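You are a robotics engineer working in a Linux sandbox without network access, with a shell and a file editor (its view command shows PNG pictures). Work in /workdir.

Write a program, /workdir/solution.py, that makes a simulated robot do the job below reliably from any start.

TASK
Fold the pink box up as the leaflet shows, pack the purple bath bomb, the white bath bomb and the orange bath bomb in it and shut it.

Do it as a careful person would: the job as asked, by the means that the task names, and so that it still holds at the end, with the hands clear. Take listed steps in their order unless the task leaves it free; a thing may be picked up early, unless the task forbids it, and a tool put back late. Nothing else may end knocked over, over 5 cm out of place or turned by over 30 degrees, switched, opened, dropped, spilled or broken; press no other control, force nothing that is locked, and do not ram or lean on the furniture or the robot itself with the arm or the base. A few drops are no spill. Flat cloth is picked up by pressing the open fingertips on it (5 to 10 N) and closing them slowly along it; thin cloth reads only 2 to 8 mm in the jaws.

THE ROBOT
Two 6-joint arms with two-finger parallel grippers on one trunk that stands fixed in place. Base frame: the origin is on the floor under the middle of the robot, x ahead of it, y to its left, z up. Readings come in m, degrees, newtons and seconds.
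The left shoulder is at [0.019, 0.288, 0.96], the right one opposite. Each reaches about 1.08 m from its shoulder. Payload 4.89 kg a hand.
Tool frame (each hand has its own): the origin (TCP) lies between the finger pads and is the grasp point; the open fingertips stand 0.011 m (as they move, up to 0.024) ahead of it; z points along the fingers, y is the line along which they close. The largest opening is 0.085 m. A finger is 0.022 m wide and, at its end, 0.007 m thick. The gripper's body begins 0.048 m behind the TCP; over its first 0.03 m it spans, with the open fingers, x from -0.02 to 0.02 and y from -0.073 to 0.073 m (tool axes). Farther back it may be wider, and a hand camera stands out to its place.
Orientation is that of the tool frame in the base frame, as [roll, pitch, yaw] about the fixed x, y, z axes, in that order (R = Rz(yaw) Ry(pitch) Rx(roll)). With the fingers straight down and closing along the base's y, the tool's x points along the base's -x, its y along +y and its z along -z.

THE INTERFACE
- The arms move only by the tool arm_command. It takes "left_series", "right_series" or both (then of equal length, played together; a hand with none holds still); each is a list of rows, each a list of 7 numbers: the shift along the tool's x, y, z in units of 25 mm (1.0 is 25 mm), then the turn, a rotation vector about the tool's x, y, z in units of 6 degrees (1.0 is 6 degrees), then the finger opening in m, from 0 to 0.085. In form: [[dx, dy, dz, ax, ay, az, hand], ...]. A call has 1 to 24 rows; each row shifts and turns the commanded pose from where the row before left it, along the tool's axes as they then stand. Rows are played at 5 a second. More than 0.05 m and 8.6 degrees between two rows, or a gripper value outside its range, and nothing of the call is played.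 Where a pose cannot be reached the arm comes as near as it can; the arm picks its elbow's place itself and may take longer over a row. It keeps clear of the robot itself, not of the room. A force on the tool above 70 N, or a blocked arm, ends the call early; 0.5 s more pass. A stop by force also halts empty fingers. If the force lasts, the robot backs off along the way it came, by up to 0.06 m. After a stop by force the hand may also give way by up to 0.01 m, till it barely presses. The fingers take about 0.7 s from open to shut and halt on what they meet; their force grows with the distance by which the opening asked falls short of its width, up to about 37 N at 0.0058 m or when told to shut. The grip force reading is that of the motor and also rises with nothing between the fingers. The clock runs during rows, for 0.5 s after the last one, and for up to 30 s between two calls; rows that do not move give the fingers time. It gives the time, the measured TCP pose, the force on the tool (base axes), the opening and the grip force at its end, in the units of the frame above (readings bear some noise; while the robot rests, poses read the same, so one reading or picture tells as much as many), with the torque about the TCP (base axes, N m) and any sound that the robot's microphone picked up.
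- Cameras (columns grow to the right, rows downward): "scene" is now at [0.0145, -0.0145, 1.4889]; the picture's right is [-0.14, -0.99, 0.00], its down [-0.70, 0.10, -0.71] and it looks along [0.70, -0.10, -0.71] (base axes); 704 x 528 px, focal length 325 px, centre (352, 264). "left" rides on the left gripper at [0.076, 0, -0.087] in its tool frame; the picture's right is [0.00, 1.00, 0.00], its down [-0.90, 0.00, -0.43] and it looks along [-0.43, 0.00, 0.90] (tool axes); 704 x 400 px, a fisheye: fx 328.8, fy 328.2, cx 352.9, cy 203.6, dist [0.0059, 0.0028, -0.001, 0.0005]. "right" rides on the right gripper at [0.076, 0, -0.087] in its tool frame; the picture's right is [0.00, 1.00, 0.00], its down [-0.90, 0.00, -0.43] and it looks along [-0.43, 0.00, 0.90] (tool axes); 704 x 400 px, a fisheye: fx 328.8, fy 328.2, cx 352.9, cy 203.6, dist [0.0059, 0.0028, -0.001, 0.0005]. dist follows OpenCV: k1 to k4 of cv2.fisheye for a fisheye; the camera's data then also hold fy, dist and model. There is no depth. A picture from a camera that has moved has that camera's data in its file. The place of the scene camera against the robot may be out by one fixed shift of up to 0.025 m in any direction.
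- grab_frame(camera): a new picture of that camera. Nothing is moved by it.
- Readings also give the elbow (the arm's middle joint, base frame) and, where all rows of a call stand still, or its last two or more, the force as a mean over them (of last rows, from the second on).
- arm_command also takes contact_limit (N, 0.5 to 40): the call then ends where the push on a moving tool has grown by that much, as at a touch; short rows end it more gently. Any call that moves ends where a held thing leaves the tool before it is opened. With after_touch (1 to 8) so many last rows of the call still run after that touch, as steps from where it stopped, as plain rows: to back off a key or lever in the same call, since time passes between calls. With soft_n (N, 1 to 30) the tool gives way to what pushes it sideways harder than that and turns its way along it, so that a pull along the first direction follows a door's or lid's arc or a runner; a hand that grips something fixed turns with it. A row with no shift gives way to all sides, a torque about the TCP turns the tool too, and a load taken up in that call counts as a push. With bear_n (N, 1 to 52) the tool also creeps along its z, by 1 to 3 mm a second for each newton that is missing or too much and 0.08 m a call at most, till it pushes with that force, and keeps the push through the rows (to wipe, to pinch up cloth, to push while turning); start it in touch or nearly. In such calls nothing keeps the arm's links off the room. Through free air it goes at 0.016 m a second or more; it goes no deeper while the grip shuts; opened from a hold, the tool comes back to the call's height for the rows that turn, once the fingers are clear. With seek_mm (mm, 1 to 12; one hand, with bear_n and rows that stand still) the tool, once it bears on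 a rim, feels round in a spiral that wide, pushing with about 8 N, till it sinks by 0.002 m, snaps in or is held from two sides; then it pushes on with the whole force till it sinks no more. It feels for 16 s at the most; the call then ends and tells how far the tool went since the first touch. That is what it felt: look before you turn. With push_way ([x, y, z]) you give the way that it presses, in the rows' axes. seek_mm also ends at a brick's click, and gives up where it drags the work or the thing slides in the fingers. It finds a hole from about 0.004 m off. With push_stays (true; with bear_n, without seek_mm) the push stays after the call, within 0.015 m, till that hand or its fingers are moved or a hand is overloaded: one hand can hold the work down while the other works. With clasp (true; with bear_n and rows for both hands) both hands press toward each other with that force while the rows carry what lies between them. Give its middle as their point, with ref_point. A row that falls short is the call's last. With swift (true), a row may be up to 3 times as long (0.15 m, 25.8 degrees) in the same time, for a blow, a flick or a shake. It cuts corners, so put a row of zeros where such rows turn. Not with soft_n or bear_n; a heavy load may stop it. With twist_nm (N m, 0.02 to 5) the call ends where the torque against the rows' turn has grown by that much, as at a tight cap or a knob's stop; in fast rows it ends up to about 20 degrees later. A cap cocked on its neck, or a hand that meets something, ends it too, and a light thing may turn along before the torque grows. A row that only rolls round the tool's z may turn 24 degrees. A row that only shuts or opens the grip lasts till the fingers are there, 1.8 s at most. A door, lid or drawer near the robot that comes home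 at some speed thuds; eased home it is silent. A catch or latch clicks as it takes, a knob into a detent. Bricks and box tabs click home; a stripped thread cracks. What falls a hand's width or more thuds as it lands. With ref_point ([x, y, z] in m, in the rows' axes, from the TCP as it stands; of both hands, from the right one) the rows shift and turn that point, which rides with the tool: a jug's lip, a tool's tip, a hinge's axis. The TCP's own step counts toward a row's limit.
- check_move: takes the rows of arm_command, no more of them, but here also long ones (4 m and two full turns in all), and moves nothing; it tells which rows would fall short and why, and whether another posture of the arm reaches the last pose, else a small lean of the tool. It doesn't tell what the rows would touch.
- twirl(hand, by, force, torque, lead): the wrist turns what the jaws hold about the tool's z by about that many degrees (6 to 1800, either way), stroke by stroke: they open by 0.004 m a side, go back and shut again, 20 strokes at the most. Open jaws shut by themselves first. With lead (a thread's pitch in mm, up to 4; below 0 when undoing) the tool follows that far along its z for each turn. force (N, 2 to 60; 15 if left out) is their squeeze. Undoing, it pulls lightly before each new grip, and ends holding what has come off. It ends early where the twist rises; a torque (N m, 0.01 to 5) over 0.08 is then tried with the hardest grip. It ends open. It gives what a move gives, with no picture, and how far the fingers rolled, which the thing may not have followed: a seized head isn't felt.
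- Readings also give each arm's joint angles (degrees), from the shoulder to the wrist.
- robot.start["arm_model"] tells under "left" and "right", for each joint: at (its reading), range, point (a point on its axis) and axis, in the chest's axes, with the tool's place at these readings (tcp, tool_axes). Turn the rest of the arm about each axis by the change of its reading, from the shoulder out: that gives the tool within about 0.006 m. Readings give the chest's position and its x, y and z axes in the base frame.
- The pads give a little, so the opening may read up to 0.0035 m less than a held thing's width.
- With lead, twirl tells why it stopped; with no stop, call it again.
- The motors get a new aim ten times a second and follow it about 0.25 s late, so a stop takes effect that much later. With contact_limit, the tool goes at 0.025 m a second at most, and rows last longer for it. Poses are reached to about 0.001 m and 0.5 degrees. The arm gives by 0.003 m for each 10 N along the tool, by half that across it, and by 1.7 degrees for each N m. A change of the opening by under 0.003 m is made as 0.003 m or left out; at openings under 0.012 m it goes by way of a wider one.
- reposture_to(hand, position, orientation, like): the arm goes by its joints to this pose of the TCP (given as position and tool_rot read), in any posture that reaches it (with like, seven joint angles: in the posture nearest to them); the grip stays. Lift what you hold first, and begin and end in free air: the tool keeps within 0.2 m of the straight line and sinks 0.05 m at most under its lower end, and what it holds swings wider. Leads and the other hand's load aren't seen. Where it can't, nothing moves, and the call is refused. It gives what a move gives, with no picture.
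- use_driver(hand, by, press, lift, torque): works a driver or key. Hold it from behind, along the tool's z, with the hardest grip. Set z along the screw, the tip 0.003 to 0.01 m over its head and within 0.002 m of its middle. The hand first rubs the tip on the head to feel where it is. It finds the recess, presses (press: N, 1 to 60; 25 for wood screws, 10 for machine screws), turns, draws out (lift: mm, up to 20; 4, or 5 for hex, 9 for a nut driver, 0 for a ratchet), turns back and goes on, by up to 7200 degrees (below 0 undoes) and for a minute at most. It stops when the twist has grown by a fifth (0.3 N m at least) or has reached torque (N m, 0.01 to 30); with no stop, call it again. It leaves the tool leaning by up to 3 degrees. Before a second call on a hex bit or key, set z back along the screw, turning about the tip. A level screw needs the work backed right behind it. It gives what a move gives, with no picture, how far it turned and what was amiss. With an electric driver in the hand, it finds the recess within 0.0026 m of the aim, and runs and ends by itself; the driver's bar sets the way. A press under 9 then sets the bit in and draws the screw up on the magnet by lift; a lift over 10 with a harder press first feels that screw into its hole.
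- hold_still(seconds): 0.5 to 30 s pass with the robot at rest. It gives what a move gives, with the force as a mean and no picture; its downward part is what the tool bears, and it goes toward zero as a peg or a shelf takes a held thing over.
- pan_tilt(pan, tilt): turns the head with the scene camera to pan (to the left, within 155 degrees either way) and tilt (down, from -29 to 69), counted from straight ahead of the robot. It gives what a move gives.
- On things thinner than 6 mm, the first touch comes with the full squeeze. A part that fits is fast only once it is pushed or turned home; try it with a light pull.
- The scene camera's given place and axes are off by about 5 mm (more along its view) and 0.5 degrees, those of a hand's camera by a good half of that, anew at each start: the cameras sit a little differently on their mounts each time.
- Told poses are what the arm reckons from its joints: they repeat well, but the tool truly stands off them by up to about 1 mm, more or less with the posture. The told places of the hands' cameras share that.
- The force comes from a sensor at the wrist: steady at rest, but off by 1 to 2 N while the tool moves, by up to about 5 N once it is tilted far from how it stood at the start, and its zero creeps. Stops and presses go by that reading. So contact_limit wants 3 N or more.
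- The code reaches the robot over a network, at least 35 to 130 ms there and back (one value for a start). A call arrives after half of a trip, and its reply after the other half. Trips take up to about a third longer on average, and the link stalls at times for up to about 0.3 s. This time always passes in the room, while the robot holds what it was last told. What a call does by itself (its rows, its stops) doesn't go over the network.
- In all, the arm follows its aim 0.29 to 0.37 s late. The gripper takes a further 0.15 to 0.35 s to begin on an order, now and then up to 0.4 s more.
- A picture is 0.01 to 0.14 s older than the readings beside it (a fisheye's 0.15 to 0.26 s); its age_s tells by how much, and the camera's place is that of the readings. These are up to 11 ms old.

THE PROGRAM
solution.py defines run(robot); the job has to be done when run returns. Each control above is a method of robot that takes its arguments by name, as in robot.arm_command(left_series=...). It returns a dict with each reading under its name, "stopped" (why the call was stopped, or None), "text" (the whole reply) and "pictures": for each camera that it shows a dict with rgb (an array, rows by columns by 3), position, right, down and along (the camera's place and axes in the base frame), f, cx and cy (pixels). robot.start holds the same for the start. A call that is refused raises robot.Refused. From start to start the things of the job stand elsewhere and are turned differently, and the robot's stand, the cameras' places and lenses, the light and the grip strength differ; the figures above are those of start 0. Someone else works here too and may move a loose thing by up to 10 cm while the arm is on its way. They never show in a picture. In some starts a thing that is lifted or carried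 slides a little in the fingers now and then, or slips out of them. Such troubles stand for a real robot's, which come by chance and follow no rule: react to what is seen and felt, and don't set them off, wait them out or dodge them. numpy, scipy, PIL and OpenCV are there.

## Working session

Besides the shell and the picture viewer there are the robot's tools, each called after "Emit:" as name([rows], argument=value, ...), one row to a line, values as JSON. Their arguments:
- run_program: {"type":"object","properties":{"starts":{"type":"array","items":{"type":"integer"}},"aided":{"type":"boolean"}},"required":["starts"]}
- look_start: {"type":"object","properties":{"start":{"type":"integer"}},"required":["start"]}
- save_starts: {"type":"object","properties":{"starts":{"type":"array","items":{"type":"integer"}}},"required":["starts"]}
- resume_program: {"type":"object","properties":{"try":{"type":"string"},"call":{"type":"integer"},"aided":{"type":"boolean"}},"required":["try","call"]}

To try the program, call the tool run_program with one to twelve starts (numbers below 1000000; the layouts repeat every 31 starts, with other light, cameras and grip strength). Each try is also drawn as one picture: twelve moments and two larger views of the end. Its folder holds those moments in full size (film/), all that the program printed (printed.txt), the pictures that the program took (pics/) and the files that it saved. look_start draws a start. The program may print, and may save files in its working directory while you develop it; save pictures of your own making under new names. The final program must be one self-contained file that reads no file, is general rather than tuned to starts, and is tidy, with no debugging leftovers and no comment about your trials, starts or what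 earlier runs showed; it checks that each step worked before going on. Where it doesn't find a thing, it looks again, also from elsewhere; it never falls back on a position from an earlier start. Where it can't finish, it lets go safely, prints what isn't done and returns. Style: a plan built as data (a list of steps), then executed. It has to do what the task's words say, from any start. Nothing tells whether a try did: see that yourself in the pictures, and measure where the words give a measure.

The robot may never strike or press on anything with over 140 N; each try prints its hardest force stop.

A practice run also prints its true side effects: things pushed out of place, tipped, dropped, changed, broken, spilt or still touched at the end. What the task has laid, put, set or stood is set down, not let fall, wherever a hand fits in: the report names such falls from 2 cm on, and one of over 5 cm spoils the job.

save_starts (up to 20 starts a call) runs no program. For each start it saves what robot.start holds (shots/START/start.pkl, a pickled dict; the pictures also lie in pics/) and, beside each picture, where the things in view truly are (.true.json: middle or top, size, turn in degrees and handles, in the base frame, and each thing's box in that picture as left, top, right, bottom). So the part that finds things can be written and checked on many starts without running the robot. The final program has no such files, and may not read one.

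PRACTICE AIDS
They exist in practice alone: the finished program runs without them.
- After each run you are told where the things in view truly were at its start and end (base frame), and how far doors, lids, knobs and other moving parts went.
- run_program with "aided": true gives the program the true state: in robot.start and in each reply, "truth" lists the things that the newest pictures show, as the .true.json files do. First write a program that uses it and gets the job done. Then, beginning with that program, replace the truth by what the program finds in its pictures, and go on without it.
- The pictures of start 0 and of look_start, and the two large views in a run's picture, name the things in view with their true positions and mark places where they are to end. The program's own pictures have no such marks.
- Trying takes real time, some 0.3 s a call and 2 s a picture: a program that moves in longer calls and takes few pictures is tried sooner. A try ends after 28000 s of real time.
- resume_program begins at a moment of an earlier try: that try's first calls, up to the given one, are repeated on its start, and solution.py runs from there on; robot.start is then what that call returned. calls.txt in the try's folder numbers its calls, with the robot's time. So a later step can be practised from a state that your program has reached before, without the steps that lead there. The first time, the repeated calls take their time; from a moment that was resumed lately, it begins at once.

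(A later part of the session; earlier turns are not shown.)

```bash
cd /workdir; cat src/e_places.py src/g_plan.py src/z_dev.py
```

```text
# --------------------------------------------------------------- where the box has to stand

Stage = namedtuple("Stage", "ways rests")   # the ways of each hand; the points that need the table under them
FLOOR_CORNERS = [(sx * 0.0815, sy * 0.0865, 0) for sx in (-1, 1) for sy in (-1, 1)]
EARS = [f"{where} {end} ear" for end in ("back", "front") for where in ("far", "near")]


def stage(creases=(), holds=(), left=(), right=(), rests=()):
    ways = {"left": list(left), "right": list(right)}
    for name in creases:
        ways[CREASES[name].hand] += CREASES[name].key_ways()
    holds = [*holds, *(CREASES[name].hold for name in creases)]
    for hold in holds:
        ways[hold.hand] += [hold.way, (hold.way[0] + Z * CLEAR, *hold.way[1:])]
    return Stage(ways, np.array([*FLOOR_CORNERS, *rests, *(hold.way[0] for hold in holds)]))


def stages():
    ear_ways = [way for name in EARS for part in ear_stroke(name, 0.02)[:2] for way in part[::2]]
    packing = [(np.array([x, y, z]), DOWN, 0.05) for x, y in ((0.04, -0.01), (0, 0.052)) for z in (0.005, 0.07)]
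    lid_ways = [way for part in lid_stroke() for way in part[::3]]
    return {
        "tray": stage(("near side", "far side", "inner wall"), [HOLD_INNER_WALL], ear_ways,
                      [way for part in (*front_stroke(), front_press(0)) for way in part[::2]], [(-0.05, -0.2, 0)]),
        "wings": stage(("near wing", "far wing", "flap"), rests=[(-0.06, 0.31, 0), (-0.06, 0.14, 0)]),
        "pack": stage(right=packing),
        "lid": stage(("lid",), left=lid_ways, rests=[(-0.05, 0.33, 0)]),
    }


def outline_points(angles):
    """The outline of the box as seen from above, in the box frame."""
    points = np.vstack([RIMS[name][0][::2] @ axes.T + origin for name, (axes, origin) in panel_poses(angles).items()])
    hull = cv2.convexHull(points[:, :2].astype(np.float32))[:, 0]
    return np.column_stack([hull, 0 * hull[:, 0]])


def margins(work, table, origins, yaw):
    """The least that is to spare for this work, in reach, table and room, with the box at these origins."""
    turn, spare = rot(Z, yaw), []
    for hand, ways in work.ways.items():
        if ways:
            tips, tools, gaps = (np.array(part) for part in zip(*ways))
            tips = origins[:, None] + tips @ turn.T
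            reach, roll = wrist_state(hand, tips, turn @ tools, gaps)
            spare += [reach.min(1) - 0.012, (168 - np.abs(roll).max(1)) / 500, table.room(tips).min(1) - 0.09]
    spare.append(table.inside(origins[:, None] + work.rests @ turn.T).min(1) - 0.008)
    return np.min(spare, 0)


def crowding(work, angles, origins, yaw, points):
    """How deep these points, taken as bath bombs, lie in the way of the box or of the fingers that work on it."""
    low = [tip for ways in work.ways.values() for tip, _, _ in ways if tip[2] < 0.035]
    local = (points[None] - origins[:, None]) @ rot(Z, yaw)
    outline = outline_points(angles)
    beside = np.maximum(outline.min(0) - local, local - outline.max(0))[..., :2].max(-1)
    fingers = np.linalg.norm((local[:, :, None] - low)[..., :2], axis=-1).min(-1)
    return np.maximum(np.maximum(0.05 - beside, 0.07 - fingers), 0)


def best_place(works, table, box, angles, bombs):
    """The place for the box that suits the first of these works best, and those after it if it can."""
    best, best_score = box, -np.inf
    origins = level_grid(box.origin, 0.25, 0.01).reshape(-1, 3)
    origins = origins[(table.inside(origins) > 0.08) & (table.frame.local(origins)[:, 0] < 0.24)]
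    points = np.array([bomb.middle for bomb in bombs]).reshape(-1, 3)
    for yaw in table.frame.yaw + np.arange(-20, 31, 5):
        score = np.minimum(margins(works[0], table, origins, yaw), 0.02)
        for later in works[1:]:
            score += 0.2 * np.clip(margins(later, table, origins, yaw), -0.01, 0.015)
        score -= 0.15 * crowding(works[0], angles, origins, yaw, points).sum(1)
        score -= 0.005 * np.linalg.norm(origins - box.origin, axis=1) + 0.0001 * abs(yaw - 0.8 * table.frame.yaw)
        if score.max() > best_score:
            best, best_score = Frame(*origins[np.argmax(score)], yaw), score.max()
    return best


def reaching(hand, point):
    """The tool leant toward the shoulder, which lets the arm reach far."""
    return rot(Z, bearing(point - SHOULDER[hand])) @ rot(Y, -25) @ DOWN


def gaze(hand, target, azimuth, distance, gap=0.0):
    """A way from which the hand's camera sees the target, leant toward the shoulder as far as the reach needs."""
    out = bearing(target - SHOULDER[hand])
    for lean in range(0, 55, 5):
        tool = rot(heading(out + 90), -lean) @ rot(Z, azimuth) @ DOWN
        camera = target - distance * tool @ (-sind(13), 0, cosd(13))
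        way = camera + tool @ (-0.076, 0, 0.087 + finger_reach(gap)), tool, gap
        if wrist_state(hand, *way)[0] > 0.025:
            break
    return way


# ------------------------------------------------------------------- gripping the bath bombs

GRIP_HEIGHT, JAW_PLAY = 0.004, 0.011
Grip = namedtuple("Grip", "middle azimuth lean width")   # azimuth: where the tool points when it leans


def grip_way(grip, gap):
    tool = rot(Z, grip.azimuth) @ rot(Y, -grip.lean) @ DOWN
    tip = grip.middle + heading(grip.azimuth) * 0.012 * sind(grip.lean)
    tip = tip + Z * (GRIP_HEIGHT + FINGER_HALF_WIDTH * abs(sind(grip.lean)))
    return tip + tool[:, 2] * (finger_reach(gap) - finger_reach(grip.width)), tool, gap


def gripper_points(way):
    """Points that outline the lower parts of the gripper."""
    tip, tool, gap = way
    rings = [(0.011, gap / 2, 0), (0.011, gap / 2 + 0.007, 0), (0.011, gap / 2 + 0.0125, 0.006),
             (0.011, gap / 2 + 0.0125, 0.02), (0.019, gap / 2 + 0.0125, 0.038), (0.015, gap / 2 + 0.022, 0.042),
             (0.015, gap / 2 + 0.031, 0.042), (0.019, 0.073, 0.07), (0.019, 0.055, 0.07)]
    points = [(i * x, j * y, -back) for x, y, back in rings for i in (-1, 0, 1) for j in (-1, 1)]
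    points += [(x, y, -0.1) for x in (-0.056, 0.062, 0.08, 0.098) for y in (-0.025, 0, 0.025)]
    return tip + np.array(points) @ tool.T


class Relief:
    """How high the box and the bath bombs stand, with a margin round them."""

    CELL, SPAN = 0.001, 0.7

    def __init__(self, state, bombs, margin):
        box = frame_of(state)
        self.corner = box.origin - self.SPAN * (X + Y)
        shapes = [box.point((RIMS[name][0] + Z * CARD / 2) @ axes.T + origin)
                  for name, (axes, origin) in panel_poses(state).items()]
        shapes += [bomb.outline + Z * BOMB_HEIGHT for bomb in bombs]
        self.heights = np.full((int(2 * self.SPAN / self.CELL),) * 2, box.origin[2], np.float32)
        for shape in sorted(shapes, key=lambda shape: shape[:, 2].max()):
            polygon, height = [self.cells(shape)[:, ::-1].copy()], float(shape[:, 2].max())
            cv2.fillPoly(self.heights, polygon, height)
            cv2.polylines(self.heights, polygon, True, height, max(1, int(2 * margin / self.CELL)))

    def cells(self, points):
        cells = np.round((points - self.corner)[..., :2] / self.CELL).astype(np.int32)
        return np.clip(cells, 0, len(self.heights) - 1)

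    def at(self, points):
        cells = self.cells(points)
        return self.heights[cells[..., 0], cells[..., 1]]

    def clears(self, points):
        return (points[..., 2] > self.at(points)).all(-1)


def level_grips(bomb):
    """The ways to close the jaws across a bath bomb, each with how far its faces slant against the pads."""
    for azimuth in range(-90, 90, 10):
        along, closing = heading(azimuth), heading(azimuth + 90)
        u, v = (bomb.outline - bomb.middle) @ along, (bomb.outline - bomb.middle) @ closing
        for aside in (0.0, -0.005, 0.005):
            bands = [v[np.abs(u - aside - shift) < 0.004] for shift in (-0.007, 0, 0.007)]
            if all(len(band) for band in bands):
                high, low = np.array([(band.max(), band.min()) for band in bands]).T
                slant = np.degrees(np.arctan(max(abs(high[2] - high[0]), abs(low[2] - low[0])) / 0.014))
                middle = bomb.middle + along * aside + closing * (high.max() + low.min()) / 2
                yield Grip(middle, azimuth, 0, high.max() - low.min()), slant + 600 * abs(aside)


def workable(way, table, relief):
    reach, roll = wrist_state("right", way[0] + Z * np.array([[0], [0.03]]), *way[1:])
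    points = gripper_points(way)
    return reach.min() > 0.012 and abs(roll).max() < 166 and table.room(points).min() > 0.02 and relief.clears(points)


def choose_grip(bomb, table, relief, leans, most_slant):
    """The steadiest grip on this bath bomb that the right hand can reach without touching anything else."""
    out, choices = bearing(bomb.middle - SHOULDER["right"]), []
    for grip, slant in level_grips(bomb):
        if slant <= most_slant and grip.width < OPEN - JAW_PLAY:
            for lean in leans:
                for azimuth in (grip.azimuth, grip.azimuth + 180):
                    cost = slant + 700 * grip.width + 0.4 * abs(lean) + 0.03 * abs(wrap(azimuth - out))
                    choices.append((cost, grip._replace(azimuth=azimuth, lean=lean)))
    for _, grip in sorted(choices, key=lambda choice: choice[0]):
        if workable(grip_way(grip, grip.width + JAW_PLAY), table, relief):
            return grip
    return None


def carried(bomb, grip, goal):
    """The bath bomb as it stands once the hand has taken it from one grip to the other."""
    turn = rot(Z, goal.azimuth - grip.azimuth)
    return Bomb(*(goal.middle + (points - grip.middle) @ turn.T for points in bomb[:2]), True)


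def choose_goal(bomb, grip, goals, table, relief):
    """The first of these grips at which the bath bomb can be set down and let go."""
    for goal in goals:
        if relief.clears(carried(bomb, grip, goal).outline + Z * 0.002):
            if workable(grip_way(goal, grip.width + 0.007), table, relief):
                return goal
    return None


def in_tray(box, points, slack=0.0):
    """Whether these points lie on the floor of the box, out of the way of the lid's wings and flap."""
    local = box.local(points)
    return bool((np.abs(local[..., :2] - (0, 0.005)) < 0.073 + slack).all())


# ------------------------------------------------------------------------------------ the plan

Step = namedtuple("Step", "title action arguments")
PLAN = [
    Step("find the blank and the bath bombs", Job.survey, ()),
    Step("fold up the near side", Job.fold, ("near side", "tray", 157, 81)),
    Step("fold up the far side", Job.fold, ("far side", "tray", 157, 81)),
    *(Step(f"fold in the {name}", Job.fold_ear, (name,)) for name in EARS),
    Step("prise up the inner wall", Job.prise_open, ("inner wall", "tray", 22.0)),
    Step("roll the front wall over and lock it", Job.lock_front, ()),
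    Step("crease the near wing", Job.fold, ("near wing", "wings", 95, 38)),
    Step("fold up the far wing", Job.fold, ("far wing", "wings", 160, 86)),
    Step("fold up the flap", Job.fold, ("flap", "wings", 168, 96)),
    Step("pack the purple bath bomb", Job.pack, ("purple", (0.045, -0.02), 0)),
    Step("pack the white bath bomb", Job.pack, ("white", (0.0, 0.056), 90)),
    Step("pack the orange bath bomb", Job.pack, ("orange", (-0.045, -0.02), 0)),
    Step("prise up the lid", Job.prise_open, ("lid", "lid", 9.0)),
    Step("shut the lid", Job.shut, ()),
]


def carry_out(job, step, robot):
    """Tries a step a few times. Gives None if it worked, else what last went wrong."""
    trouble = None
    for _ in range(5):
        try:
            if trouble and not isinstance(trouble, Retry):
                job.withdraw()
                if job.table:
                    job.overview()
            step.action(job, *step.arguments)
            return None
        except (Trouble, robot.Refused) as error:
            trouble = error
    return trouble


def run(robot):
    job = Job(robot)
    for index, step in enumerate(PLAN):
        trouble = carry_out(job, step, robot)
        if trouble:
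            print(f"Stopped: {trouble}. Not done: {', '.join(rest.title for rest in PLAN[index:])}.")
            break
    else:
        print("The box is folded, packed and shut.")
    try:
        job.withdraw()
    except (Trouble, robot.Refused) as error:
        print(f"The hands could not be taken fully clear: {error}.")

# ================= development overlay
import sys, pickle, time, traceback
np.set_printoptions(precision=4, suppress=True, linewidth=200)
_log = open('log.txt', 'w')
def L(*a):
    _log.write(' '.join(str(x) for x in a) + '\n'); _log.flush()
DEV = dict(job=None, calls=0, T={}, seen=[], pics=[], strict=STRICT, t0=time.time())
TN = {'near side': 'left side', 'far side': 'right side', 'near wing': 'left lid wing', 'far wing': 'right lid wing', 'flap': 'lid flap',
      **{f'{w} {e} ear': f"{'left' if w == 'near' else 'right'} {e} ear" for w in ('near', 'far') for e in ('back', 'front')},
      **{n: n for n in ('front wall', 'wall top', 'inner wall', 'back wall', 'lid')}}
AB = {n: ''.join(w[0] for w in n.split()) if ' ' in n else n for n in PANELS}
AB.update({'front wall': 'FW', 'back wall': 'BW'})
def _v(a, k=1000, d=1): return '[' + ' '.join(f'{x * k:.{d}f}' for x in a) + ']'
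def _note(r):
    t = r.get('truth')
    if t:
        if isinstance(t, dict): t = t.get('things', t)
        for k in t: DEV['T'][k['name']] = k
        DEV['seen'] = [k['name'] for k in t]
def true_angles():
    return {n: DEV['T']['pink box ' + t]['now'] for n, t in TN.items() if 'pink box ' + t in DEV['seen']}
def true_frame():
    T = DEV['T']
    if 'pink box' not in DEV['seen']: return None
    b = T['pink box']; A = [(0, 0)]; B = [b['centre'][:2]]; ta = true_angles()
    loc = {'back wall': (0, .0866), 'front wall': (0, -.0865), 'left side': (-.0815, 0), 'right side': (.0815, 0)}
    if abs(ta.get('back wall', 9)) < 2:
        loc['lid'] = (0, .1377)
        if abs(ta.get('lid', 9)) < 2: loc['lid flap'] = (0, .3008)
    for k, v in loc.items():
        if 'pink box ' + k in DEV['seen']: A.append(v); B.append(T['pink box ' + k]['pivot'][:2])
    A = np.array(A); B = np.array(B); yaw = b['yaw']
    if len(A) > 2:
        a = A - A.mean(0); bb = B - B.mean(0); yaw = np.degrees(np.arctan2((a[:, 0] * bb[:, 1] - a[:, 1] * bb[:, 0]).sum(), (a * bb).sum()))
    return Frame(*(B.mean(0) - rot(Z, yaw)[:2, :2] @ A.mean(0)), 0.74, yaw)
class Spy:
    def __init__(s, r): s._r = r; s.start = r.start; s.Refused = r.Refused; s.prev = {}
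    def __getattr__(s, name):
        f = getattr(s._r, name)
        def call(**kw):
            r = f(**kw); DEV['calls'] += 1; _note(r); job = DEV['job']
            if name in ('arm_command', 'hold_still') and job:
                fr = sys._getframe(1); names = []
                while fr and fr.f_code.co_name != 'carry_out':
                    if fr.f_code.co_name not in ('play', 'move', 'shift', 'wrapped'): names.append(fr.f_code.co_name)
                    fr = fr.f_back
                job.arms.last = r; o = ''
                for h in [h for h in HANDS if h + '_series' in kw or r['stopped']] or HANDS:
                    tip = job.arms.tip(h)
                    o += f" {h[0]}{_v(job.box.local(tip))} F{_v(job.box.axes.T @ job.arms.force(h), 1)} g{job.arms.gap(h) * 1000:.0f}"
                ta = true_angles(); ch = {AB[n]: round(a) for n, a in ta.items() if abs(a - s.prev.get(n, 0)) > 0.9}
                s.prev.update({n: a for n, a in ta.items() if AB[n] in ch})
                tf = true_frame(); d = job.box.local(tf.origin) if tf else None
                if tf and (np.linalg.norm(d[:2]) > 0.002 or abs(wrap(tf.yaw - job.box.yaw)) > 0.8): o += f" box{_v(d[:2])}{wrap(tf.yaw - job.box.yaw):.1f}"
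                ex = [x[:160] for x in r['text'].split('\n') if x and not x.startswith(('time_s', 'left_', 'right_', 'chest', 'head pan', 'left joints', 'right joints'))]
                L(f"  {DEV['calls']} {r['time_s']:.0f}s {'<'.join(names[:2])}{o}", ' '.join(f'{k}:{v}' for k, v in ch.items()), *ex)
            return r
        return call
def _wrap(name, after=None, before=None):
    f = getattr(Job, name)
    def wrapped(self, *a, **k):
        if before: before(self, *a, **k)
        t = time.process_time(); r = f(self, *a, **k); DEV['dt'] = time.process_time() - t
        if after: after(self, r, *a, **k)
        return r
    setattr(Job, name, wrapped)
def _cmp(job, tag):
    tf, ta = true_frame(), true_angles(); o = f"@({job.state['x']:.3f},{job.state['y']:.3f},{job.state['z']:.4f},{job.state['yaw']:.1f})"
    if tf: o += f" err{_v(tf.local(job.box.origin))}{wrap(job.box.yaw - tf.yaw):.2f}"
    L(f" * {tag} {o}", ' '.join(f"{AB[n]}:{job.state[n]:.0f}" + (f"/{ta[n]:.0f}" if n in ta and abs(ta[n] - job.state[n]) > 1 else '') for n in TN if abs(job.state[n]) > 1 or abs(ta.get(n, 0)) > 2), f"cpu{DEV['dt']:.1f}")
def _pic(job, p, cam):
    tf = true_frame()
    DEV['pics'].append(dict(call=DEV['calls'], cam=cam, last={k: v for k, v in job.arms.last.items() if k not in ('pictures', 'truth')}, data={k: v for k, v in p.data.items() if k != 'rgb'},
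                            png=cv2.imencode('.png', p.data['rgb'])[1], state=dict(job.state), bombs={c: tuple(b) for c, b in job.bombs.items()}, carrying=job.carrying,
                            angles=true_angles(), frame=tf and (*tf.origin, tf.yaw), truth={n: DEV['T'][n] for n in DEV['seen'] if 'bomb' in n}))
_wrap('picture', _pic)
_misfit = misfit
def misfit(p, s):
    DEV['mis'] = _misfit(p, s); return DEV['mis']
def _seen(job, r, p, loose=False):
    _cmp(job, f"see {p.camera} {'ok' if r else 'BAD'} mis{DEV['mis']:.3f}")
_wrap('see_box', _seen, lambda job, *a, **k: DEV['pics'][-1].update(searches=job.shapes))
def _bombs(job, *a):
    o = ''
    for c, b in job.bombs.items():
        t = DEV['T'].get(c + ' bath bomb'); o += f" {c[0]}{_v(job.box.local(b.middle)[:2], d=0)}{'' if b.whole else 'part'}"
        if t: o += f"e{_v((b.middle - t['centre'])[:2], d=0)}" + (f"tilt{t['tilt']}" if t['tilt'] else '')
    L(' * bombs' + o)
_wrap('see_bombs', _bombs); _wrap('overview', _bombs)
def _surv(job, r):
    _cmp(job, 'survey'); L(' * mounts', *[_v([job.state[k] for k in mount(c)][:3]) + _v([job.state[k] for k in mount(c)][3:], 1, 3) for c in CAMERA_SPREADS], 'table', job.table.frame.origin, job.table.frame.yaw, np.round(job.table.ends, 2))
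_wrap('survey', _surv)
_wrap('slide', before=lambda job, g: L(' * slide to', g.origin, g.yaw))
_wrap('pick', before=lambda job, c, g: L(f' * pick {c} az{g.azimuth:.0f} lean{g.lean} w{g.width * 1000:.0f}'))
_wrap('carry', before=lambda job, c, g, goal: L(f' * carry to {_v(job.box.local(goal.middle))} az{goal.azimuth - job.box.yaw:.0f}'))
def _save(job, index):
    d = {k: v for k, v in job.__dict__.items() if k not in ('robot', 'arms', 'stages', 'table', 'held', 'bombs')}
    d['table'] = job.table and dict(job.table.__dict__, frame=(*job.table.frame.origin, job.table.frame.yaw))
    d['held'] = next((k for k, v in globals().items() if k.startswith('HOLD_') and v is job.held), None)
    d['bombs'] = {c: tuple(b) for c, b in job.bombs.items()}; d['aim'] = dict(job.arms.aim); d['index'] = index; d['calls'] = DEV['calls']; d['model'] = job.robot.start['arm_model']
    DEV.setdefault('saves', {})[DEV['calls']] = pickle.loads(pickle.dumps(d))
def _load(job, d):
    d = dict(d); job.arms.aim = d.pop('aim'); DEV['calls'] = d.pop('calls'); index = d.pop('index'); job.robot.start = dict(job.robot.start, arm_model=d.pop('model'))
    t = d.pop('table')
    if t: job.table = Table.__new__(Table); job.table.__dict__.update(t, frame=Frame(*t['frame']))
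    h = d.pop('held'); job.held = h and globals()[h]; job.bombs = {c: Bomb(*b) for c, b in d.pop('bombs').items()}
    job.__dict__.update(d); return index
class Halt(Exception): pass
def _step(i, step):
    def action(job, *a):
        _save(job, i); L(f"== {i} {step.title} (call {DEV['calls']}, real {time.time() - DEV['t0']:.0f}s)")
        if STOP is not None and i >= STOP: raise Halt
        try: getattr(Job, step.action.__name__)(job, *a)
        except Exception as e:
            L('!! ' + type(e).__name__, e)
            if not isinstance(e, (Trouble, Halt)): L(traceback.format_exc()[-900:])
            if DEV['strict'] and not isinstance(e, Retry): raise Halt
            raise
    return step._replace(action=action)
_run, _init = run, Job.__init__
def run(robot):
    global PLAN
    _note(robot.start); spy = Spy(robot); PLAN = [_step(i, s) for i, s in enumerate(PLAN)]
    saved = RESUME and pickle.loads(__import__('zlib').decompress(__import__('base64').b85decode(RESUME)))
    if saved: PLAN = PLAN[saved['index']:]
    def init(job, r):
        _init(job, r); DEV['job'] = job
        if saved: _load(job, saved)
    Job.__init__ = init
    try: _run(spy)
    except Halt: pass
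    except Exception: L(traceback.format_exc()); raise
    finally:
        L(f"== end real {time.time() - DEV['t0']:.0f}s", {AB[n]: a for n, a in true_angles().items()})
        pickle.dump(dict(pics=DEV['pics'], saves=DEV.get('saves'), model=spy.start.get('arm_model')), open('dev.pkl', 'wb'))
```

```bash
cd /workdir; sed -n 1,290p src/f_job.py
```

```text
# ------------------------------------------------------------------------------------- the job

COLOURS = ("purple", "white", "orange")
CAMERA_SPREADS = {"scene": [0.015] * 3 + [0.5] * 3 + [0.01], **dict.fromkeys(HANDS, [0.003] * 3 + [0.3] * 3 + [0.01])}
LOCKED = {"front wall": 89.5, "wall top": 82.0, "inner wall": 97.0}
SPRUNG = [{"front wall": float(angle), "wall top": 30.0, "inner wall": 72.0} for angle in range(40, 80, 5)]
FITS = 0.03                         # the misfit up to which a picture agrees with the model


class Job:
    def __init__(self, robot):
        self.robot, self.arms, self.stages = robot, Arms(robot), stages()
        self.state = dict.fromkeys([*PLACE, *PANELS, *(key for camera in CAMERA_SPREADS for key in mount(camera))], 0.0)
        self.rest_height = max(self.arms.tip(hand)[2] for hand in HANDS) + 0.04
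        self.shapes = [{}]   # the sets of panel angles between which the next look has to decide
        self.table, self.held, self.anchor, self.carrying = None, None, None, False
        self.bombs, self.packed, self.deeper = {}, [], dict.fromkeys(PANELS, 0.0)

    @property
    def box(self):
        return frame_of(self.state)

    def adopt(self, state):
        """Takes over a new state of the box; what is packed goes along with it."""
        old, self.state = self.box, state
        for colour in self.packed:
            self.bombs[colour] = Bomb(*(self.box.point(old.local(points)) for points in self.bombs[colour][:2]), True)

    # ---- moving

    def move(self, hand, ways, step=0.04, **options):
        return self.arms.move(hand, [self.box.way(way) for way in ways], step, **options)

    def clear_height(self):
        """A height of the fingertips that clears the box as it now stands."""
        tops = [((RIMS[name][0] @ axes.T + origin)[:, 2]).max() for name, (axes, origin) in panel_poses(self.state).items()]
        return self.state["z"] + max(CLEAR, max(tops) + 0.025)

    def travel(self, hand, way):
        self.arms.travel({hand: self.box.way(way)}, self.clear_height())

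    def park(self, *hands):
        rests = {hand: (np.array([0.56, 0.36 * SIDE[hand], self.rest_height]), DOWN, 0.0) for hand in hands}
        away = {hand: way for hand, way in rests.items() if np.linalg.norm(self.arms.way(hand)[0] - way[0]) > 0.02}
        if away:
            self.arms.travel(away, self.clear_height())

    def press(self, ways, force):
        """Presses the shut fingertips of one or both hands down at these ways of the base frame."""
        arms = self.arms

        def raised(height):
            return {hand: (tip + Z * height, tool, gap) for hand, (tip, tool, gap) in ways.items()}

        arms.travel(raised(self.state["z"] + 0.07 - min(tip[2] for tip, _, _ in ways.values()) + 0.005), self.clear_height())
        if arms.play({hand: [way] for hand, way in raised(0.005).items()}, contact_limit=8):
            raise Trouble("something is under the fingers")
        idle = {hand: arms.force(hand) for hand in ways}
        arms.play({hand: [way] for hand, way in raised(-force * GIVE).items()}, 0.005)
        eased = {}
        for hand in ways:
            tip, tool, gap = arms.way(hand)
            felt = arms.force(hand) - idle[hand]
            eased[hand] = [(tip + np.clip((felt - force * Z) * (0.0003, 0.0003, GIVE), -0.006, 0.006), tool, gap)]
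        arms.play(eased, 0.005)
        if any((arms.force(hand) - idle[hand])[2] < 0.5 * force for hand in ways):
            raise Trouble("the fingers found nothing to press on")

    def release(self):
        """Takes the holding hand off the box."""
        if self.held:
            hand, self.held = self.held.hand, None
            self.arms.shift(hand, Z * 0.03, 0.015)

    def hold(self, hold):
        """Has one hand hold the box down, and makes sure that it does so at the right spot."""
        if self.held is hold and np.linalg.norm(self.box.point(hold.way[0]) - self.arms.tip(hold.hand)) < 0.012:
            return
        if self.held:
            self.park(OTHER[self.held.hand])
        self.release()
        self.park(OTHER[hold.hand])
        before = self.box
        self.press({hold.hand: self.box.way(hold.way)}, hold.force)
        self.held = hold
        self.look()
        if before.distance(self.box) > 0.012:
            raise Trouble("the box has moved")

    def follow_holder(self):
        """Moves the box's place along with the fingers that hold it."""
        old, self.anchor = self.anchor, self.arms.tip(self.held.hand)
        self.adopt({**self.state, **dict(zip("xy", self.box.origin + self.anchor - old))})

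    def withdraw(self):
        """Sets down what is carried and takes both hands clear, the working hand first."""
        if self.carrying:
            self.set_down()
        hands = (OTHER[self.held.hand], self.held.hand) if self.held else HANDS
        self.held = None
        for hand in hands:
            self.park(hand)

    # ---- looking

    def picture(self, camera):
        reply = self.robot.grab_frame(camera=camera)
        spheres = np.vstack([arm_spheres(self.robot.start["arm_model"][hand], self.arms.last, hand) for hand in HANDS])
        return Picture(camera, reply["pictures"][camera], np.array([self.state[key] for key in mount(camera)]), spheres)

    def view(self, hand, target, azimuth, distance, gap=0.0):
        way = gaze(hand, target, azimuth, distance, gap)
        self.arms.play({hand: self.arms.route(hand, way, self.clear_height()) + [way] * 2}, 0.045)
        self.arms.sync(hand)
        return self.picture(hand)

    def see_box(self, picture, loose=False):
        """Fits the box to a picture, in the best of the shapes that it may have. Tells whether it fits."""
        hidden = [(*bomb.middle + Z * 0.011, 0.042) for bomb in self.bombs.values()]
        picture = picture.without(hidden + ([(*self.arms.tip("right"), 0.045)] if self.carrying else []))
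        state = fit([picture], self.state, dict(x=0.1, y=0.1, yaw=15), (8,) * 10) if loose else self.state
        state = fit([picture], best_shape(picture, state, self.shapes), dict(x=0.01, y=0.01, yaw=2), (4, 4, 4))
        state = best_shape(picture, state, self.shapes)
        spreads = {name: 10 if name in self.shapes[0] else 2 for name in PANELS if abs(state[name]) > 5}
        state = fit([picture], state, dict(spreads, x=0.01, y=0.01, yaw=2), (2, 2, 1, 1))
        if misfit(picture, state) > FITS:
            return False
        self.adopt(state)
        self.shapes, self.anchor = [{}], self.held and self.arms.tip(self.held.hand)
        return True

    def look(self, hand="right", y=0.02):
        """Measures where the box stands and what shape it has, with the hand that does not hold it."""
        if self.held:
            hand, y = OTHER[self.held.hand], self.held.view
        for turn, distance in ((0, 0.29), (0, 0.31), (-30 * SIDE[hand], 0.33)):
            picture = self.view(hand, self.box.point((0, y, 0.01)), self.box.yaw + turn, distance)
            if self.see_box(picture) or self.see_box(picture, loose=True):
                return picture
        raise Trouble("the box does not look as it should")

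    def overview(self):
        """With the hands parked, finds the box and the loose bath bombs again in the head's picture."""
        picture = self.picture("scene")
        rough = fit([picture], self.state, dict(x=0.1, y=0.1, yaw=15), (8,) * 6 + (4, 4, 4, 2, 2))
        if frame_of(rough).distance(self.box) > 0.01 and misfit(picture, rough) < misfit(picture, self.state):
            self.adopt(rough)
        for colour in COLOURS:
            bomb = see_bomb(picture, colour, self.box.origin, 0.65, self.table.holds)
            if bomb and colour not in self.packed:
                self.bombs[colour] = bomb

    def feel_height(self):
        """Measures the height of the table by a touch of the left hand on the blank."""
        point = self.box.point((0, 0.04, CARD))
        tip, tool, gap = resting(point, reaching("left", point))
        self.arms.travel({"left": (tip + Z * 0.03, tool, gap)}, self.clear_height())
        if not self.arms.shift("left", Z * -0.06, contact_limit=5):
            raise Trouble("the fingers did not meet the blank")
        self.arms.shift("left", Z * -0.003)
        self.state["z"] += self.arms.tip("left")[2] - tip[2]

    def survey(self):
        """Finds the blank, measures the cameras against it, then finds the table and the bath bombs."""
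        self.park(*HANDS)
        pan, tilt = self.robot.start["head pan, tilt"]
        for aside, down in ((25, 0), (-25, 0), (0, 15), (0, -15), (0, 0)):
            found = find_blank(self.picture("scene"), self.state)
            if found:
                break
            self.arms.last = self.robot.pan_tilt(pan=pan + aside, tilt=min(tilt + down, 69))
        else:
            raise Trouble("no flat pink blank is in sight")
        self.state, pictures = found, []
        for hand, spots in (("left", (0.1, 0.22, 0.0)), ("right", (0.0, -0.12, -0.04))):
            for y, turn, distance in zip(spots, (0, 75, -75), (0.36, 0.27, 0.3)):
                target = self.box.point((0, y, 0))
                pictures.append(self.view(hand, target, bearing(target - SHOULDER[hand]) + turn * SIDE[hand], distance))
                if len(pictures) == 1:
                    self.state = fit(pictures, self.state, dict(x=0.1, y=0.1, z=0.03, yaw=15), (8,) * 6 + (4, 4, 2))
            if hand == "left":
                self.feel_height()
            self.park(hand)
        pictures.append(self.picture("scene"))
        spreads = dict(x=0.02, y=0.02, yaw=3)
        for camera, spread in CAMERA_SPREADS.items():
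            spreads.update(zip(mount(camera), spread))
        told = {key: value if key in PLACE else 0.0 for key, value in self.state.items()}
        state = fit(pictures, self.state, spreads, (8, 4, 4, 2, 2, 1, 1, 1), told)
        if max(misfit(picture, state) for picture in pictures) > FITS / 3:
            raise Trouble("the pictures of the blank do not agree")
        self.state = state
        pictures[-1].offset = np.array([state[key] for key in mount("scene")])
        self.table = Table(pictures[-1], self.box)
        self.overview()

    # ---- placing the box

    def place(self, name):
        """Sees to it that the box stands where the hands reach all that this stage needs."""
        works = list(self.stages.values())[list(self.stages).index(name):]
        loose = [colour for colour in self.bombs if colour not in self.packed]

        def spare(place):
            return margins(works[0], self.table, place.origin[None], place.yaw)[0]

        def depth(colour, place):
            return crowding(works[0], self.state, place.origin[None], place.yaw, self.bombs[colour].middle[None]).max()

        goal = self.box
        if spare(goal) < (0.0 if self.held else 0.008) or any(depth(colour, goal) > 0.012 for colour in loose):
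            goal = best_place(works, self.table, self.box, self.state, [self.bombs[colour] for colour in loose])
        for colour in loose:
            if depth(colour, goal) > 0.012:
                self.withdraw()
                self.set_aside(colour, goal)
        lead = 1.0   # the box slips under the fingers, so they have to go farther than it
        for _ in range(5):
            start = self.box
            if goal.distance(start) < 0.012:
                return
            self.withdraw()
            self.slide(start.toward(goal, lead))
            lead = min(1.5, lead * start.distance(goal) / max(start.distance(self.box), 0.001))
        raise Trouble("the box does not slide along")

    def slide(self, goal):
        """Slides the box to its goal under the fingertips of both hands."""
        front = (0, -0.083, WALL_TOP - 0.002) if self.state["front wall"] > 70 else (-0.02, -0.112, CARD)
        start, ways = self.box, {}
        for hand, point in (("left", (-0.01, 0.19, CARD)), ("right", front)):
            ways[hand] = resting(start.point(point), reaching(hand, start.point(point)))
        self.press(ways, 10)
        count = int(start.distance(goal) / 0.025) + 2
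        for hand in HANDS:
            tip, tool, gap = self.arms.way(hand)
            way = start.local(tip), start.axes.T @ tool, gap
            ways[hand] = [start.toward(goal, share).way(way) for share in np.linspace(0, 1, count + 1)[1:]]
        self.arms.play(ways)
        self.adopt({**self.state, **dict(zip(PLACE, (*goal.origin, goal.yaw)))})
        self.arms.play({hand: [(series[-1][0] + Z * 0.02, *series[-1][1:])] for hand, series in ways.items()}, 0.01)
        self.park("right")
        self.look("left", 0.08)

    # ---- folding

    def meet_edge(self, crease):
        """Pushes a fingertip on the free edge of a flat panel. Gives the radius and the depth that it is sent to."""
        hand, beside, out = crease.hand, crease.length + 0.006, self.box.axes @ crease.out
        self.travel(hand, crease.at(beside, CLEAR))
        self.move(hand, [crease.at(beside, 0.02), crease.at(beside, 0.004)])
        idle, depth = self.arms.force(hand), 0.0012
        rise = 0.00012 * crease.push * max(out @ heading(bearing(self.arms.tip(hand) - SHOULDER[hand])), 0)
        for _ in range(4):
            radius = crease.length - 0.0004 * crease.push
            self.move(hand, [crease.at(beside, -depth)], 0.003)
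            self.move(hand, [crease.at(crease.length, -depth), crease.at(radius, -depth - rise)], 0.003)
            felt = (self.arms.force(hand) - idle) @ out
            if felt < 0.45 * crease.push:   # it has slid over the card
                depth += 0.0015
            elif (self.arms.tip(hand) - self.box.point(crease.at(crease.length, 0)[0])) @ out > 0.0005:
                depth -= 0.0012             # it has met the edge of the table
            else:
                break
            self.move(hand, [crease.at(beside, 0.002)], 0.006)
        else:
            raise Retry("the finger does not find the edge of the card")
        for _ in range(2):
            if felt < crease.push - 2:
                radius -= (crease.push - felt) * 0.00055
                self.move(hand, [crease.at(radius, -depth - rise)], 0.003)
                felt = (self.arms.force(hand) - idle) @ out
        return radius, depth + rise

    def prise(self, crease):
        """Carries the free edge of a flat panel up by friction and backs off. Tells whether it came."""
        self.move(crease.hand, crease.prise(*self.meet_edge(crease)))
        loaded = self.arms.force(crease.hand)
        self.move(crease.hand, crease.back_off()[:1], 0.02)
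        self.follow_holder()
        return np.linalg.norm(loaded - self.arms.force(crease.hand)) > 4

    def fold(self, name, stage_name, peak, least):
        """Bends a panel over to `peak`, from where it has to spring back no farther than to `least`."""
        crease, peak = CREASES[name], min(peak + self.deeper[name], 175)
        self.place(stage_name)
        self.hold(crease.hold)
        self.shapes = swing(name, 125)
        if self.state[name] > 20:
```

```bash
cd /workdir; sed -n 290,540p src/f_job.py
```

```text
        if self.state[name] > 20:
            self.travel(crease.hand, crease.at(crease.length + 0.008, CLEAR))
        elif self.prise(crease):
            self.move(crease.hand, crease.back_off()[1:], 0.02)
        else:
            self.look()
            raise Retry(f"the {name} slipped off the finger")
        self.move(crease.hand, crease.bend(peak))
        if peak > 125:
            self.arms.wait(10)
        self.move(crease.hand, crease.unbend(peak), 0.02)
        self.state[name] = least + 4.0
        self.state.update({ear: -14.0 for ear in EARS if PANELS[ear].parent == name})
        self.look()
        if self.state[name] < least:
            self.deeper[name] += (least + 1 - self.state[name]) / 0.6 if self.state[name] > 20 else 0
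            raise Retry(f"the {name} stands at only {self.state[name]:.0f} degrees")

    def fold_ear(self, name):
        self.place("tray")
        self.hold(HOLD_FLOOR if "back" in name else HOLD_INNER_WALL)
        self.shapes = [{name: -14.0}, *swing(name, 110)]
        hover, sweep, squeeze, leave = ear_stroke(name, 0.02 - self.deeper[name])
        self.travel("left", hover[0])
        self.move("left", sweep[:1])
        if self.move("left", sweep[1:8], 0.005, contact_limit=14):
            raise Trouble(f"the {name} is stuck")
        self.move("left", sweep[8:], 0.008)
        self.move("left", squeeze + leave, 0.015)
        self.state[name] = 85.0
        self.look()
        if self.state[name] < 76:
            self.deeper[name] = min(self.deeper[name] + 0.003 * (self.state[name] > 50), 0.009)
            raise Retry(f"the {name} stands at only {self.state[name]:.0f} degrees")

    def prise_open(self, name, stage_name, rest):
        """Leaves a panel standing off the table at about `rest`, so that a finger fits under it."""
        self.place(stage_name)
        self.hold(CREASES[name].hold)
        self.shapes = swing(name, 60)
        if self.state[name] < 0.6 * rest and self.prise(CREASES[name]):
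            self.state[name], self.shapes = rest, [{}]
        self.look()
        if self.state[name] < 0.6 * rest:
            raise Retry(f"the {name} did not come up")

    def lock_front(self):
        """Raises the front wall and rolls the inner wall over the ears till its tabs click into the floor."""
        self.place("tray")
        self.hold(HOLD_TRAY)
        if self.state["front wall"] < 84:
            under, over = front_stroke_again() if self.state["front wall"] > 20 else front_stroke()
            self.shapes = [LOCKED, *SPRUNG, {name: self.state[name] for name in LOCKED}]
            self.travel("right", under[0])
            self.move("right", under[1:], 0.012)
            self.move("right", over, 0.008)
            self.move("right", [front_jaws(-0.07, 0.028), front_jaws(-0.079, 0.026)], 0.003)
            self.arms.sounds = ""
            for deeper in (0.0, 0.003, 0.006):
                if self.arms.sounds.count("click") < 2:
                    self.move("right", front_press(deeper), 0.003)
            self.move("right", [front_jaws(-0.072, 0.028), front_jaws(-0.05, 0.04)], 0.008)
            self.state.update(LOCKED, **{name: 89.0 for name in PANELS if "side" in name or "front ear" in name})
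            self.look()
        if self.state["front wall"] < 84:
            raise Retry("the front wall did not lock")

    def shut(self):
        """Raises the back wall and the lid, leads the wings and the flap into the box and presses the lid home."""
        self.place("lid")
        self.hold(HOLD_WALL)
        under, up, tuck, enter, free = lid_stroke()
        self.travel("left", under[0])
        self.move("left", under[1:])
        self.move("left", up + tuck, 0.015)
        self.move("left", enter, 0.008)
        self.move("left", free, 0.01)
        self.state.update({"back wall": 90.0, "lid": 75.0})
        self.release()
        self.arms.shift("right", self.box.axes @ (0, -0.12, 0.03), 0.02)
        self.move("left", [on_lid(90, lid, 0.135, 0) for lid in (82, 88, 92, 94)], 0.005)
        self.arms.wait(10)
        self.move("left", [on_lid(90, 85, 0.135, 0)], 0.005)
        self.state.update({"lid": 90.0, "near wing": 86.0, "far wing": 90.0, "flap": 95.0})
        self.park("right")
        self.shapes = swing("lid", 96)
        self.look("left", 0.03)
        if self.state["lid"] < 86:
            raise Retry("the lid does not stay shut")

    # ---- packing

    def find(self, colour):
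        """Looks at a bath bomb from close above, and for it from farther off if it is not there."""
        for attempt in range(5):
            if colour in self.bombs:
                near = self.bombs[colour].middle
                out = bearing(near - SHOULDER["right"])
                picture = self.view("right", near, out + 40 * (attempt // 2) * (-1) ** attempt, 0.23)
                if colour in self.see_bombs(picture):
                    if self.bombs[colour].whole and np.linalg.norm(self.bombs[colour].middle - near) < 0.04:
                        return self.bombs[colour]
                    continue
            self.park(*HANDS)
            self.overview()
            if colour not in self.bombs:
                picture = self.view("right", self.box.point((0.05, -0.15 - 0.08 * attempt, 0)), self.box.yaw, 0.4)
                bomb = see_bomb(picture, colour, self.box.origin, 0.65, self.table.holds)
                self.bombs.update({colour: bomb} if bomb else {})
        raise Trouble(f"the {colour} bath bomb is not to be found")

    def see_bombs(self, picture):
        """Takes over the bath bombs that a hand's picture shows near where they were. Gives their colours."""
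        seen = []
        for colour, known in self.bombs.items():
            near = np.array([*known.middle[:2], self.state["z"] + CARD * in_tray(self.box, known.middle)])
            steep = unit(picture.pose()[0] - near)[2] > 0.6
            if steep and picture.sample(picture.open_view, known.outline[None]).min() > 0.5:
                bomb = see_bomb(picture, colour, near, 0.14, self.table.holds)
                if bomb and (bomb.whole or np.linalg.norm(bomb.middle - near) > 0.04):
                    self.bombs[colour] = bomb
                    seen.append(colour)
        return seen

    def relief(self, but, margin):
        return Relief(self.state, [bomb for colour, bomb in self.bombs.items() if colour != but], margin)

    def grip_for(self, colour, leans, most_slant):
        for margin in (0.005, 0.002):
            grip = choose_grip(self.bombs[colour], self.table, self.relief(colour, margin), leans, most_slant)
            if grip:
                return grip
        return None

    def pick(self, colour, grip):
        arms, way = self.arms, grip_way(grip, grip.width + JAW_PLAY)
        arms.travel({"right": (way[0] + Z * 0.03, *way[1:])}, self.clear_height() - 0.015)
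        if arms.move("right", [way], contact_limit=5):
            raise Trouble(f"the fingers met something over the {colour} bath bomb")
        arms.move("right", [grip_way(grip, 0.0)] * 5)
        self.carrying = arms.gap("right") > 0.6 * grip.width
        if not self.carrying:
            raise Trouble(f"the fingers missed the {colour} bath bomb")

    def carry(self, colour, grip, goal):
        """Takes the gripped bath bomb to a spot over its goal, clear of all that lies between."""
        tip, tool, gap = grip_way(goal, 0.0)
        path = np.linspace(self.arms.tip("right"), tip, 100)
        low = self.state["z"] + BOMB_HEIGHT + CARD
        heights = np.maximum(self.relief(colour, 0.06).at(path), low)
        legs = [(np.argmax(heights > low) - 1, low)] if heights[:20].max() <= low < heights.max() else []
        for end, height in legs + [(-1, heights.max())]:
            point = np.array([*path[end, :2], height + 0.014 + tip[2] - goal.middle[2]])
            self.arms.move("right", self.arms.route("right", (point, tool, gap), point[2]), 0.025)
            if self.arms.gap("right") < 0.6 * grip.width:
                raise Trouble(f"the {colour} bath bomb slipped out")

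    def set_down(self):
        """Lowers what the right hand holds till it stands, lets go of it and lifts the hand."""
        arms, self.carrying = self.arms, False
        width = arms.gap("right")
        if width > 0.012:
            arms.shift("right", Z * (self.state["z"] - arms.way("right")[0][2] - 0.006), contact_limit=4)
            place, tool, _ = arms.aim["right"]
            gap = min(width + 0.009, OPEN)
            arms.move("right", [(place + tool[:, 2] * finger_reach(gap), tool, gap)] * 4)
        arms.shift("right", Z * 0.03, 0.015)

    def set_aside(self, colour, box_goal):
        """Moves a bath bomb to a free spot within easy reach, out of the way of the box."""
        self.park("left")
        bomb = self.find(colour)
        grip = self.grip_for(colour, (0, 15, -15, 28, -30, -38, -45), 35)
        if not grip:
            raise Trouble(f"the fingers have no room round the {colour} bath bomb")
        spots = level_grid(self.box.origin, 0.6, 0.02).reshape(-1, 3)
        spots = spots[(self.table.inside(spots) > 0.07) & (self.table.room(spots) > 0.14)]
        spots = spots[wrist_state("right", spots, DOWN, 0.05)[0] > 0.05]
        for place in (self.box, box_goal):
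            spots = spots[place.local(spots)[:, 1] < outline_points(self.state)[:, 1].min() - 0.11]
        others = [other.middle for name, other in self.bombs.items() if name != colour]
        spots = sorted(spots, key=lambda spot: np.linalg.norm(spot - bomb.middle)
                       + sum(10 * max(0.11 - np.linalg.norm(spot - other), 0) for other in others))
        turn = grip.azimuth - bearing(bomb.middle - SHOULDER["right"])
        goals = (grip._replace(middle=spot, azimuth=bearing(spot - SHOULDER["right"]) + turn) for spot in spots)
        goal = choose_goal(bomb, grip, goals, self.table, self.relief(colour, 0.006))
        if not goal:
            raise Trouble(f"there is no free spot for the {colour} bath bomb")
        self.pick(colour, grip)
        self.carry(colour, grip, goal)
        self.bombs[colour] = carried(bomb, grip, goal)
        self.set_down()

    def slot(self, colour, grip, spot, turn):
        """The goal nearest to this spot and turn in the box at which the gripped bath bomb fits."""
        bomb, box = self.bombs[colour], self.box
        points = sorted(level_grid(Z * CARD, 0.06, 0.003).reshape(-1, 3), key=lambda p: np.linalg.norm(p[:2] - spot))
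        for margin, beside in ((0.005, True), (0.003, True), (0.004, False)):
            relief = self.relief(colour, margin) if beside else Relief(self.state, [], margin)
            goals = (grip._replace(middle=box.point(point), azimuth=box.yaw + azimuth)
                     for azimuth in (turn, 90 - turn) for point in points)
            goal = choose_goal(bomb, grip, (goal for goal in goals if in_tray(box, carried(bomb, grip, goal).outline)),
                               self.table, relief)
            if goal:
                return goal
        raise Trouble(f"the {colour} bath bomb finds no room in the box")

    def pack(self, colour, spot, turn):
        self.place("pack")
        if self.held:
            self.withdraw()
        self.park("left")
        bomb = self.find(colour)
        if not in_tray(self.box, bomb.outline, 0.005):
            grip = self.grip_for(colour, (0,), 20)
            if not grip:
                self.set_aside(colour, self.box)
                bomb = self.find(colour)
                grip = self.grip_for(colour, (0,), 35)
            if not grip:
                raise Trouble(f"the fingers have no room round the {colour} bath bomb")
            goal = self.slot(colour, grip, spot, turn)
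            self.pick(colour, grip)
            for _ in range(3):
                self.carry(colour, grip, goal)
                before, picture = self.box, self.picture("right")
                if not (self.see_box(picture) or self.see_box(picture, loose=True)):
                    self.look()
                elif before.distance(self.box) < 0.004:
                    break
                goal = goal._replace(middle=self.box.point(before.local(goal.middle)),
                                     azimuth=goal.azimuth + self.box.yaw - before.yaw)
            else:
                raise Trouble("the box does not stay in its place")
            self.bombs[colour] = carried(bomb, grip, goal)
            self.set_down()
            self.see_bombs(self.look())
            if not in_tray(self.box, self.bombs[colour].outline, 0.005):
                raise Retry(f"the {colour} bath bomb does not lie in the box")
        self.packed.append(colour)
```

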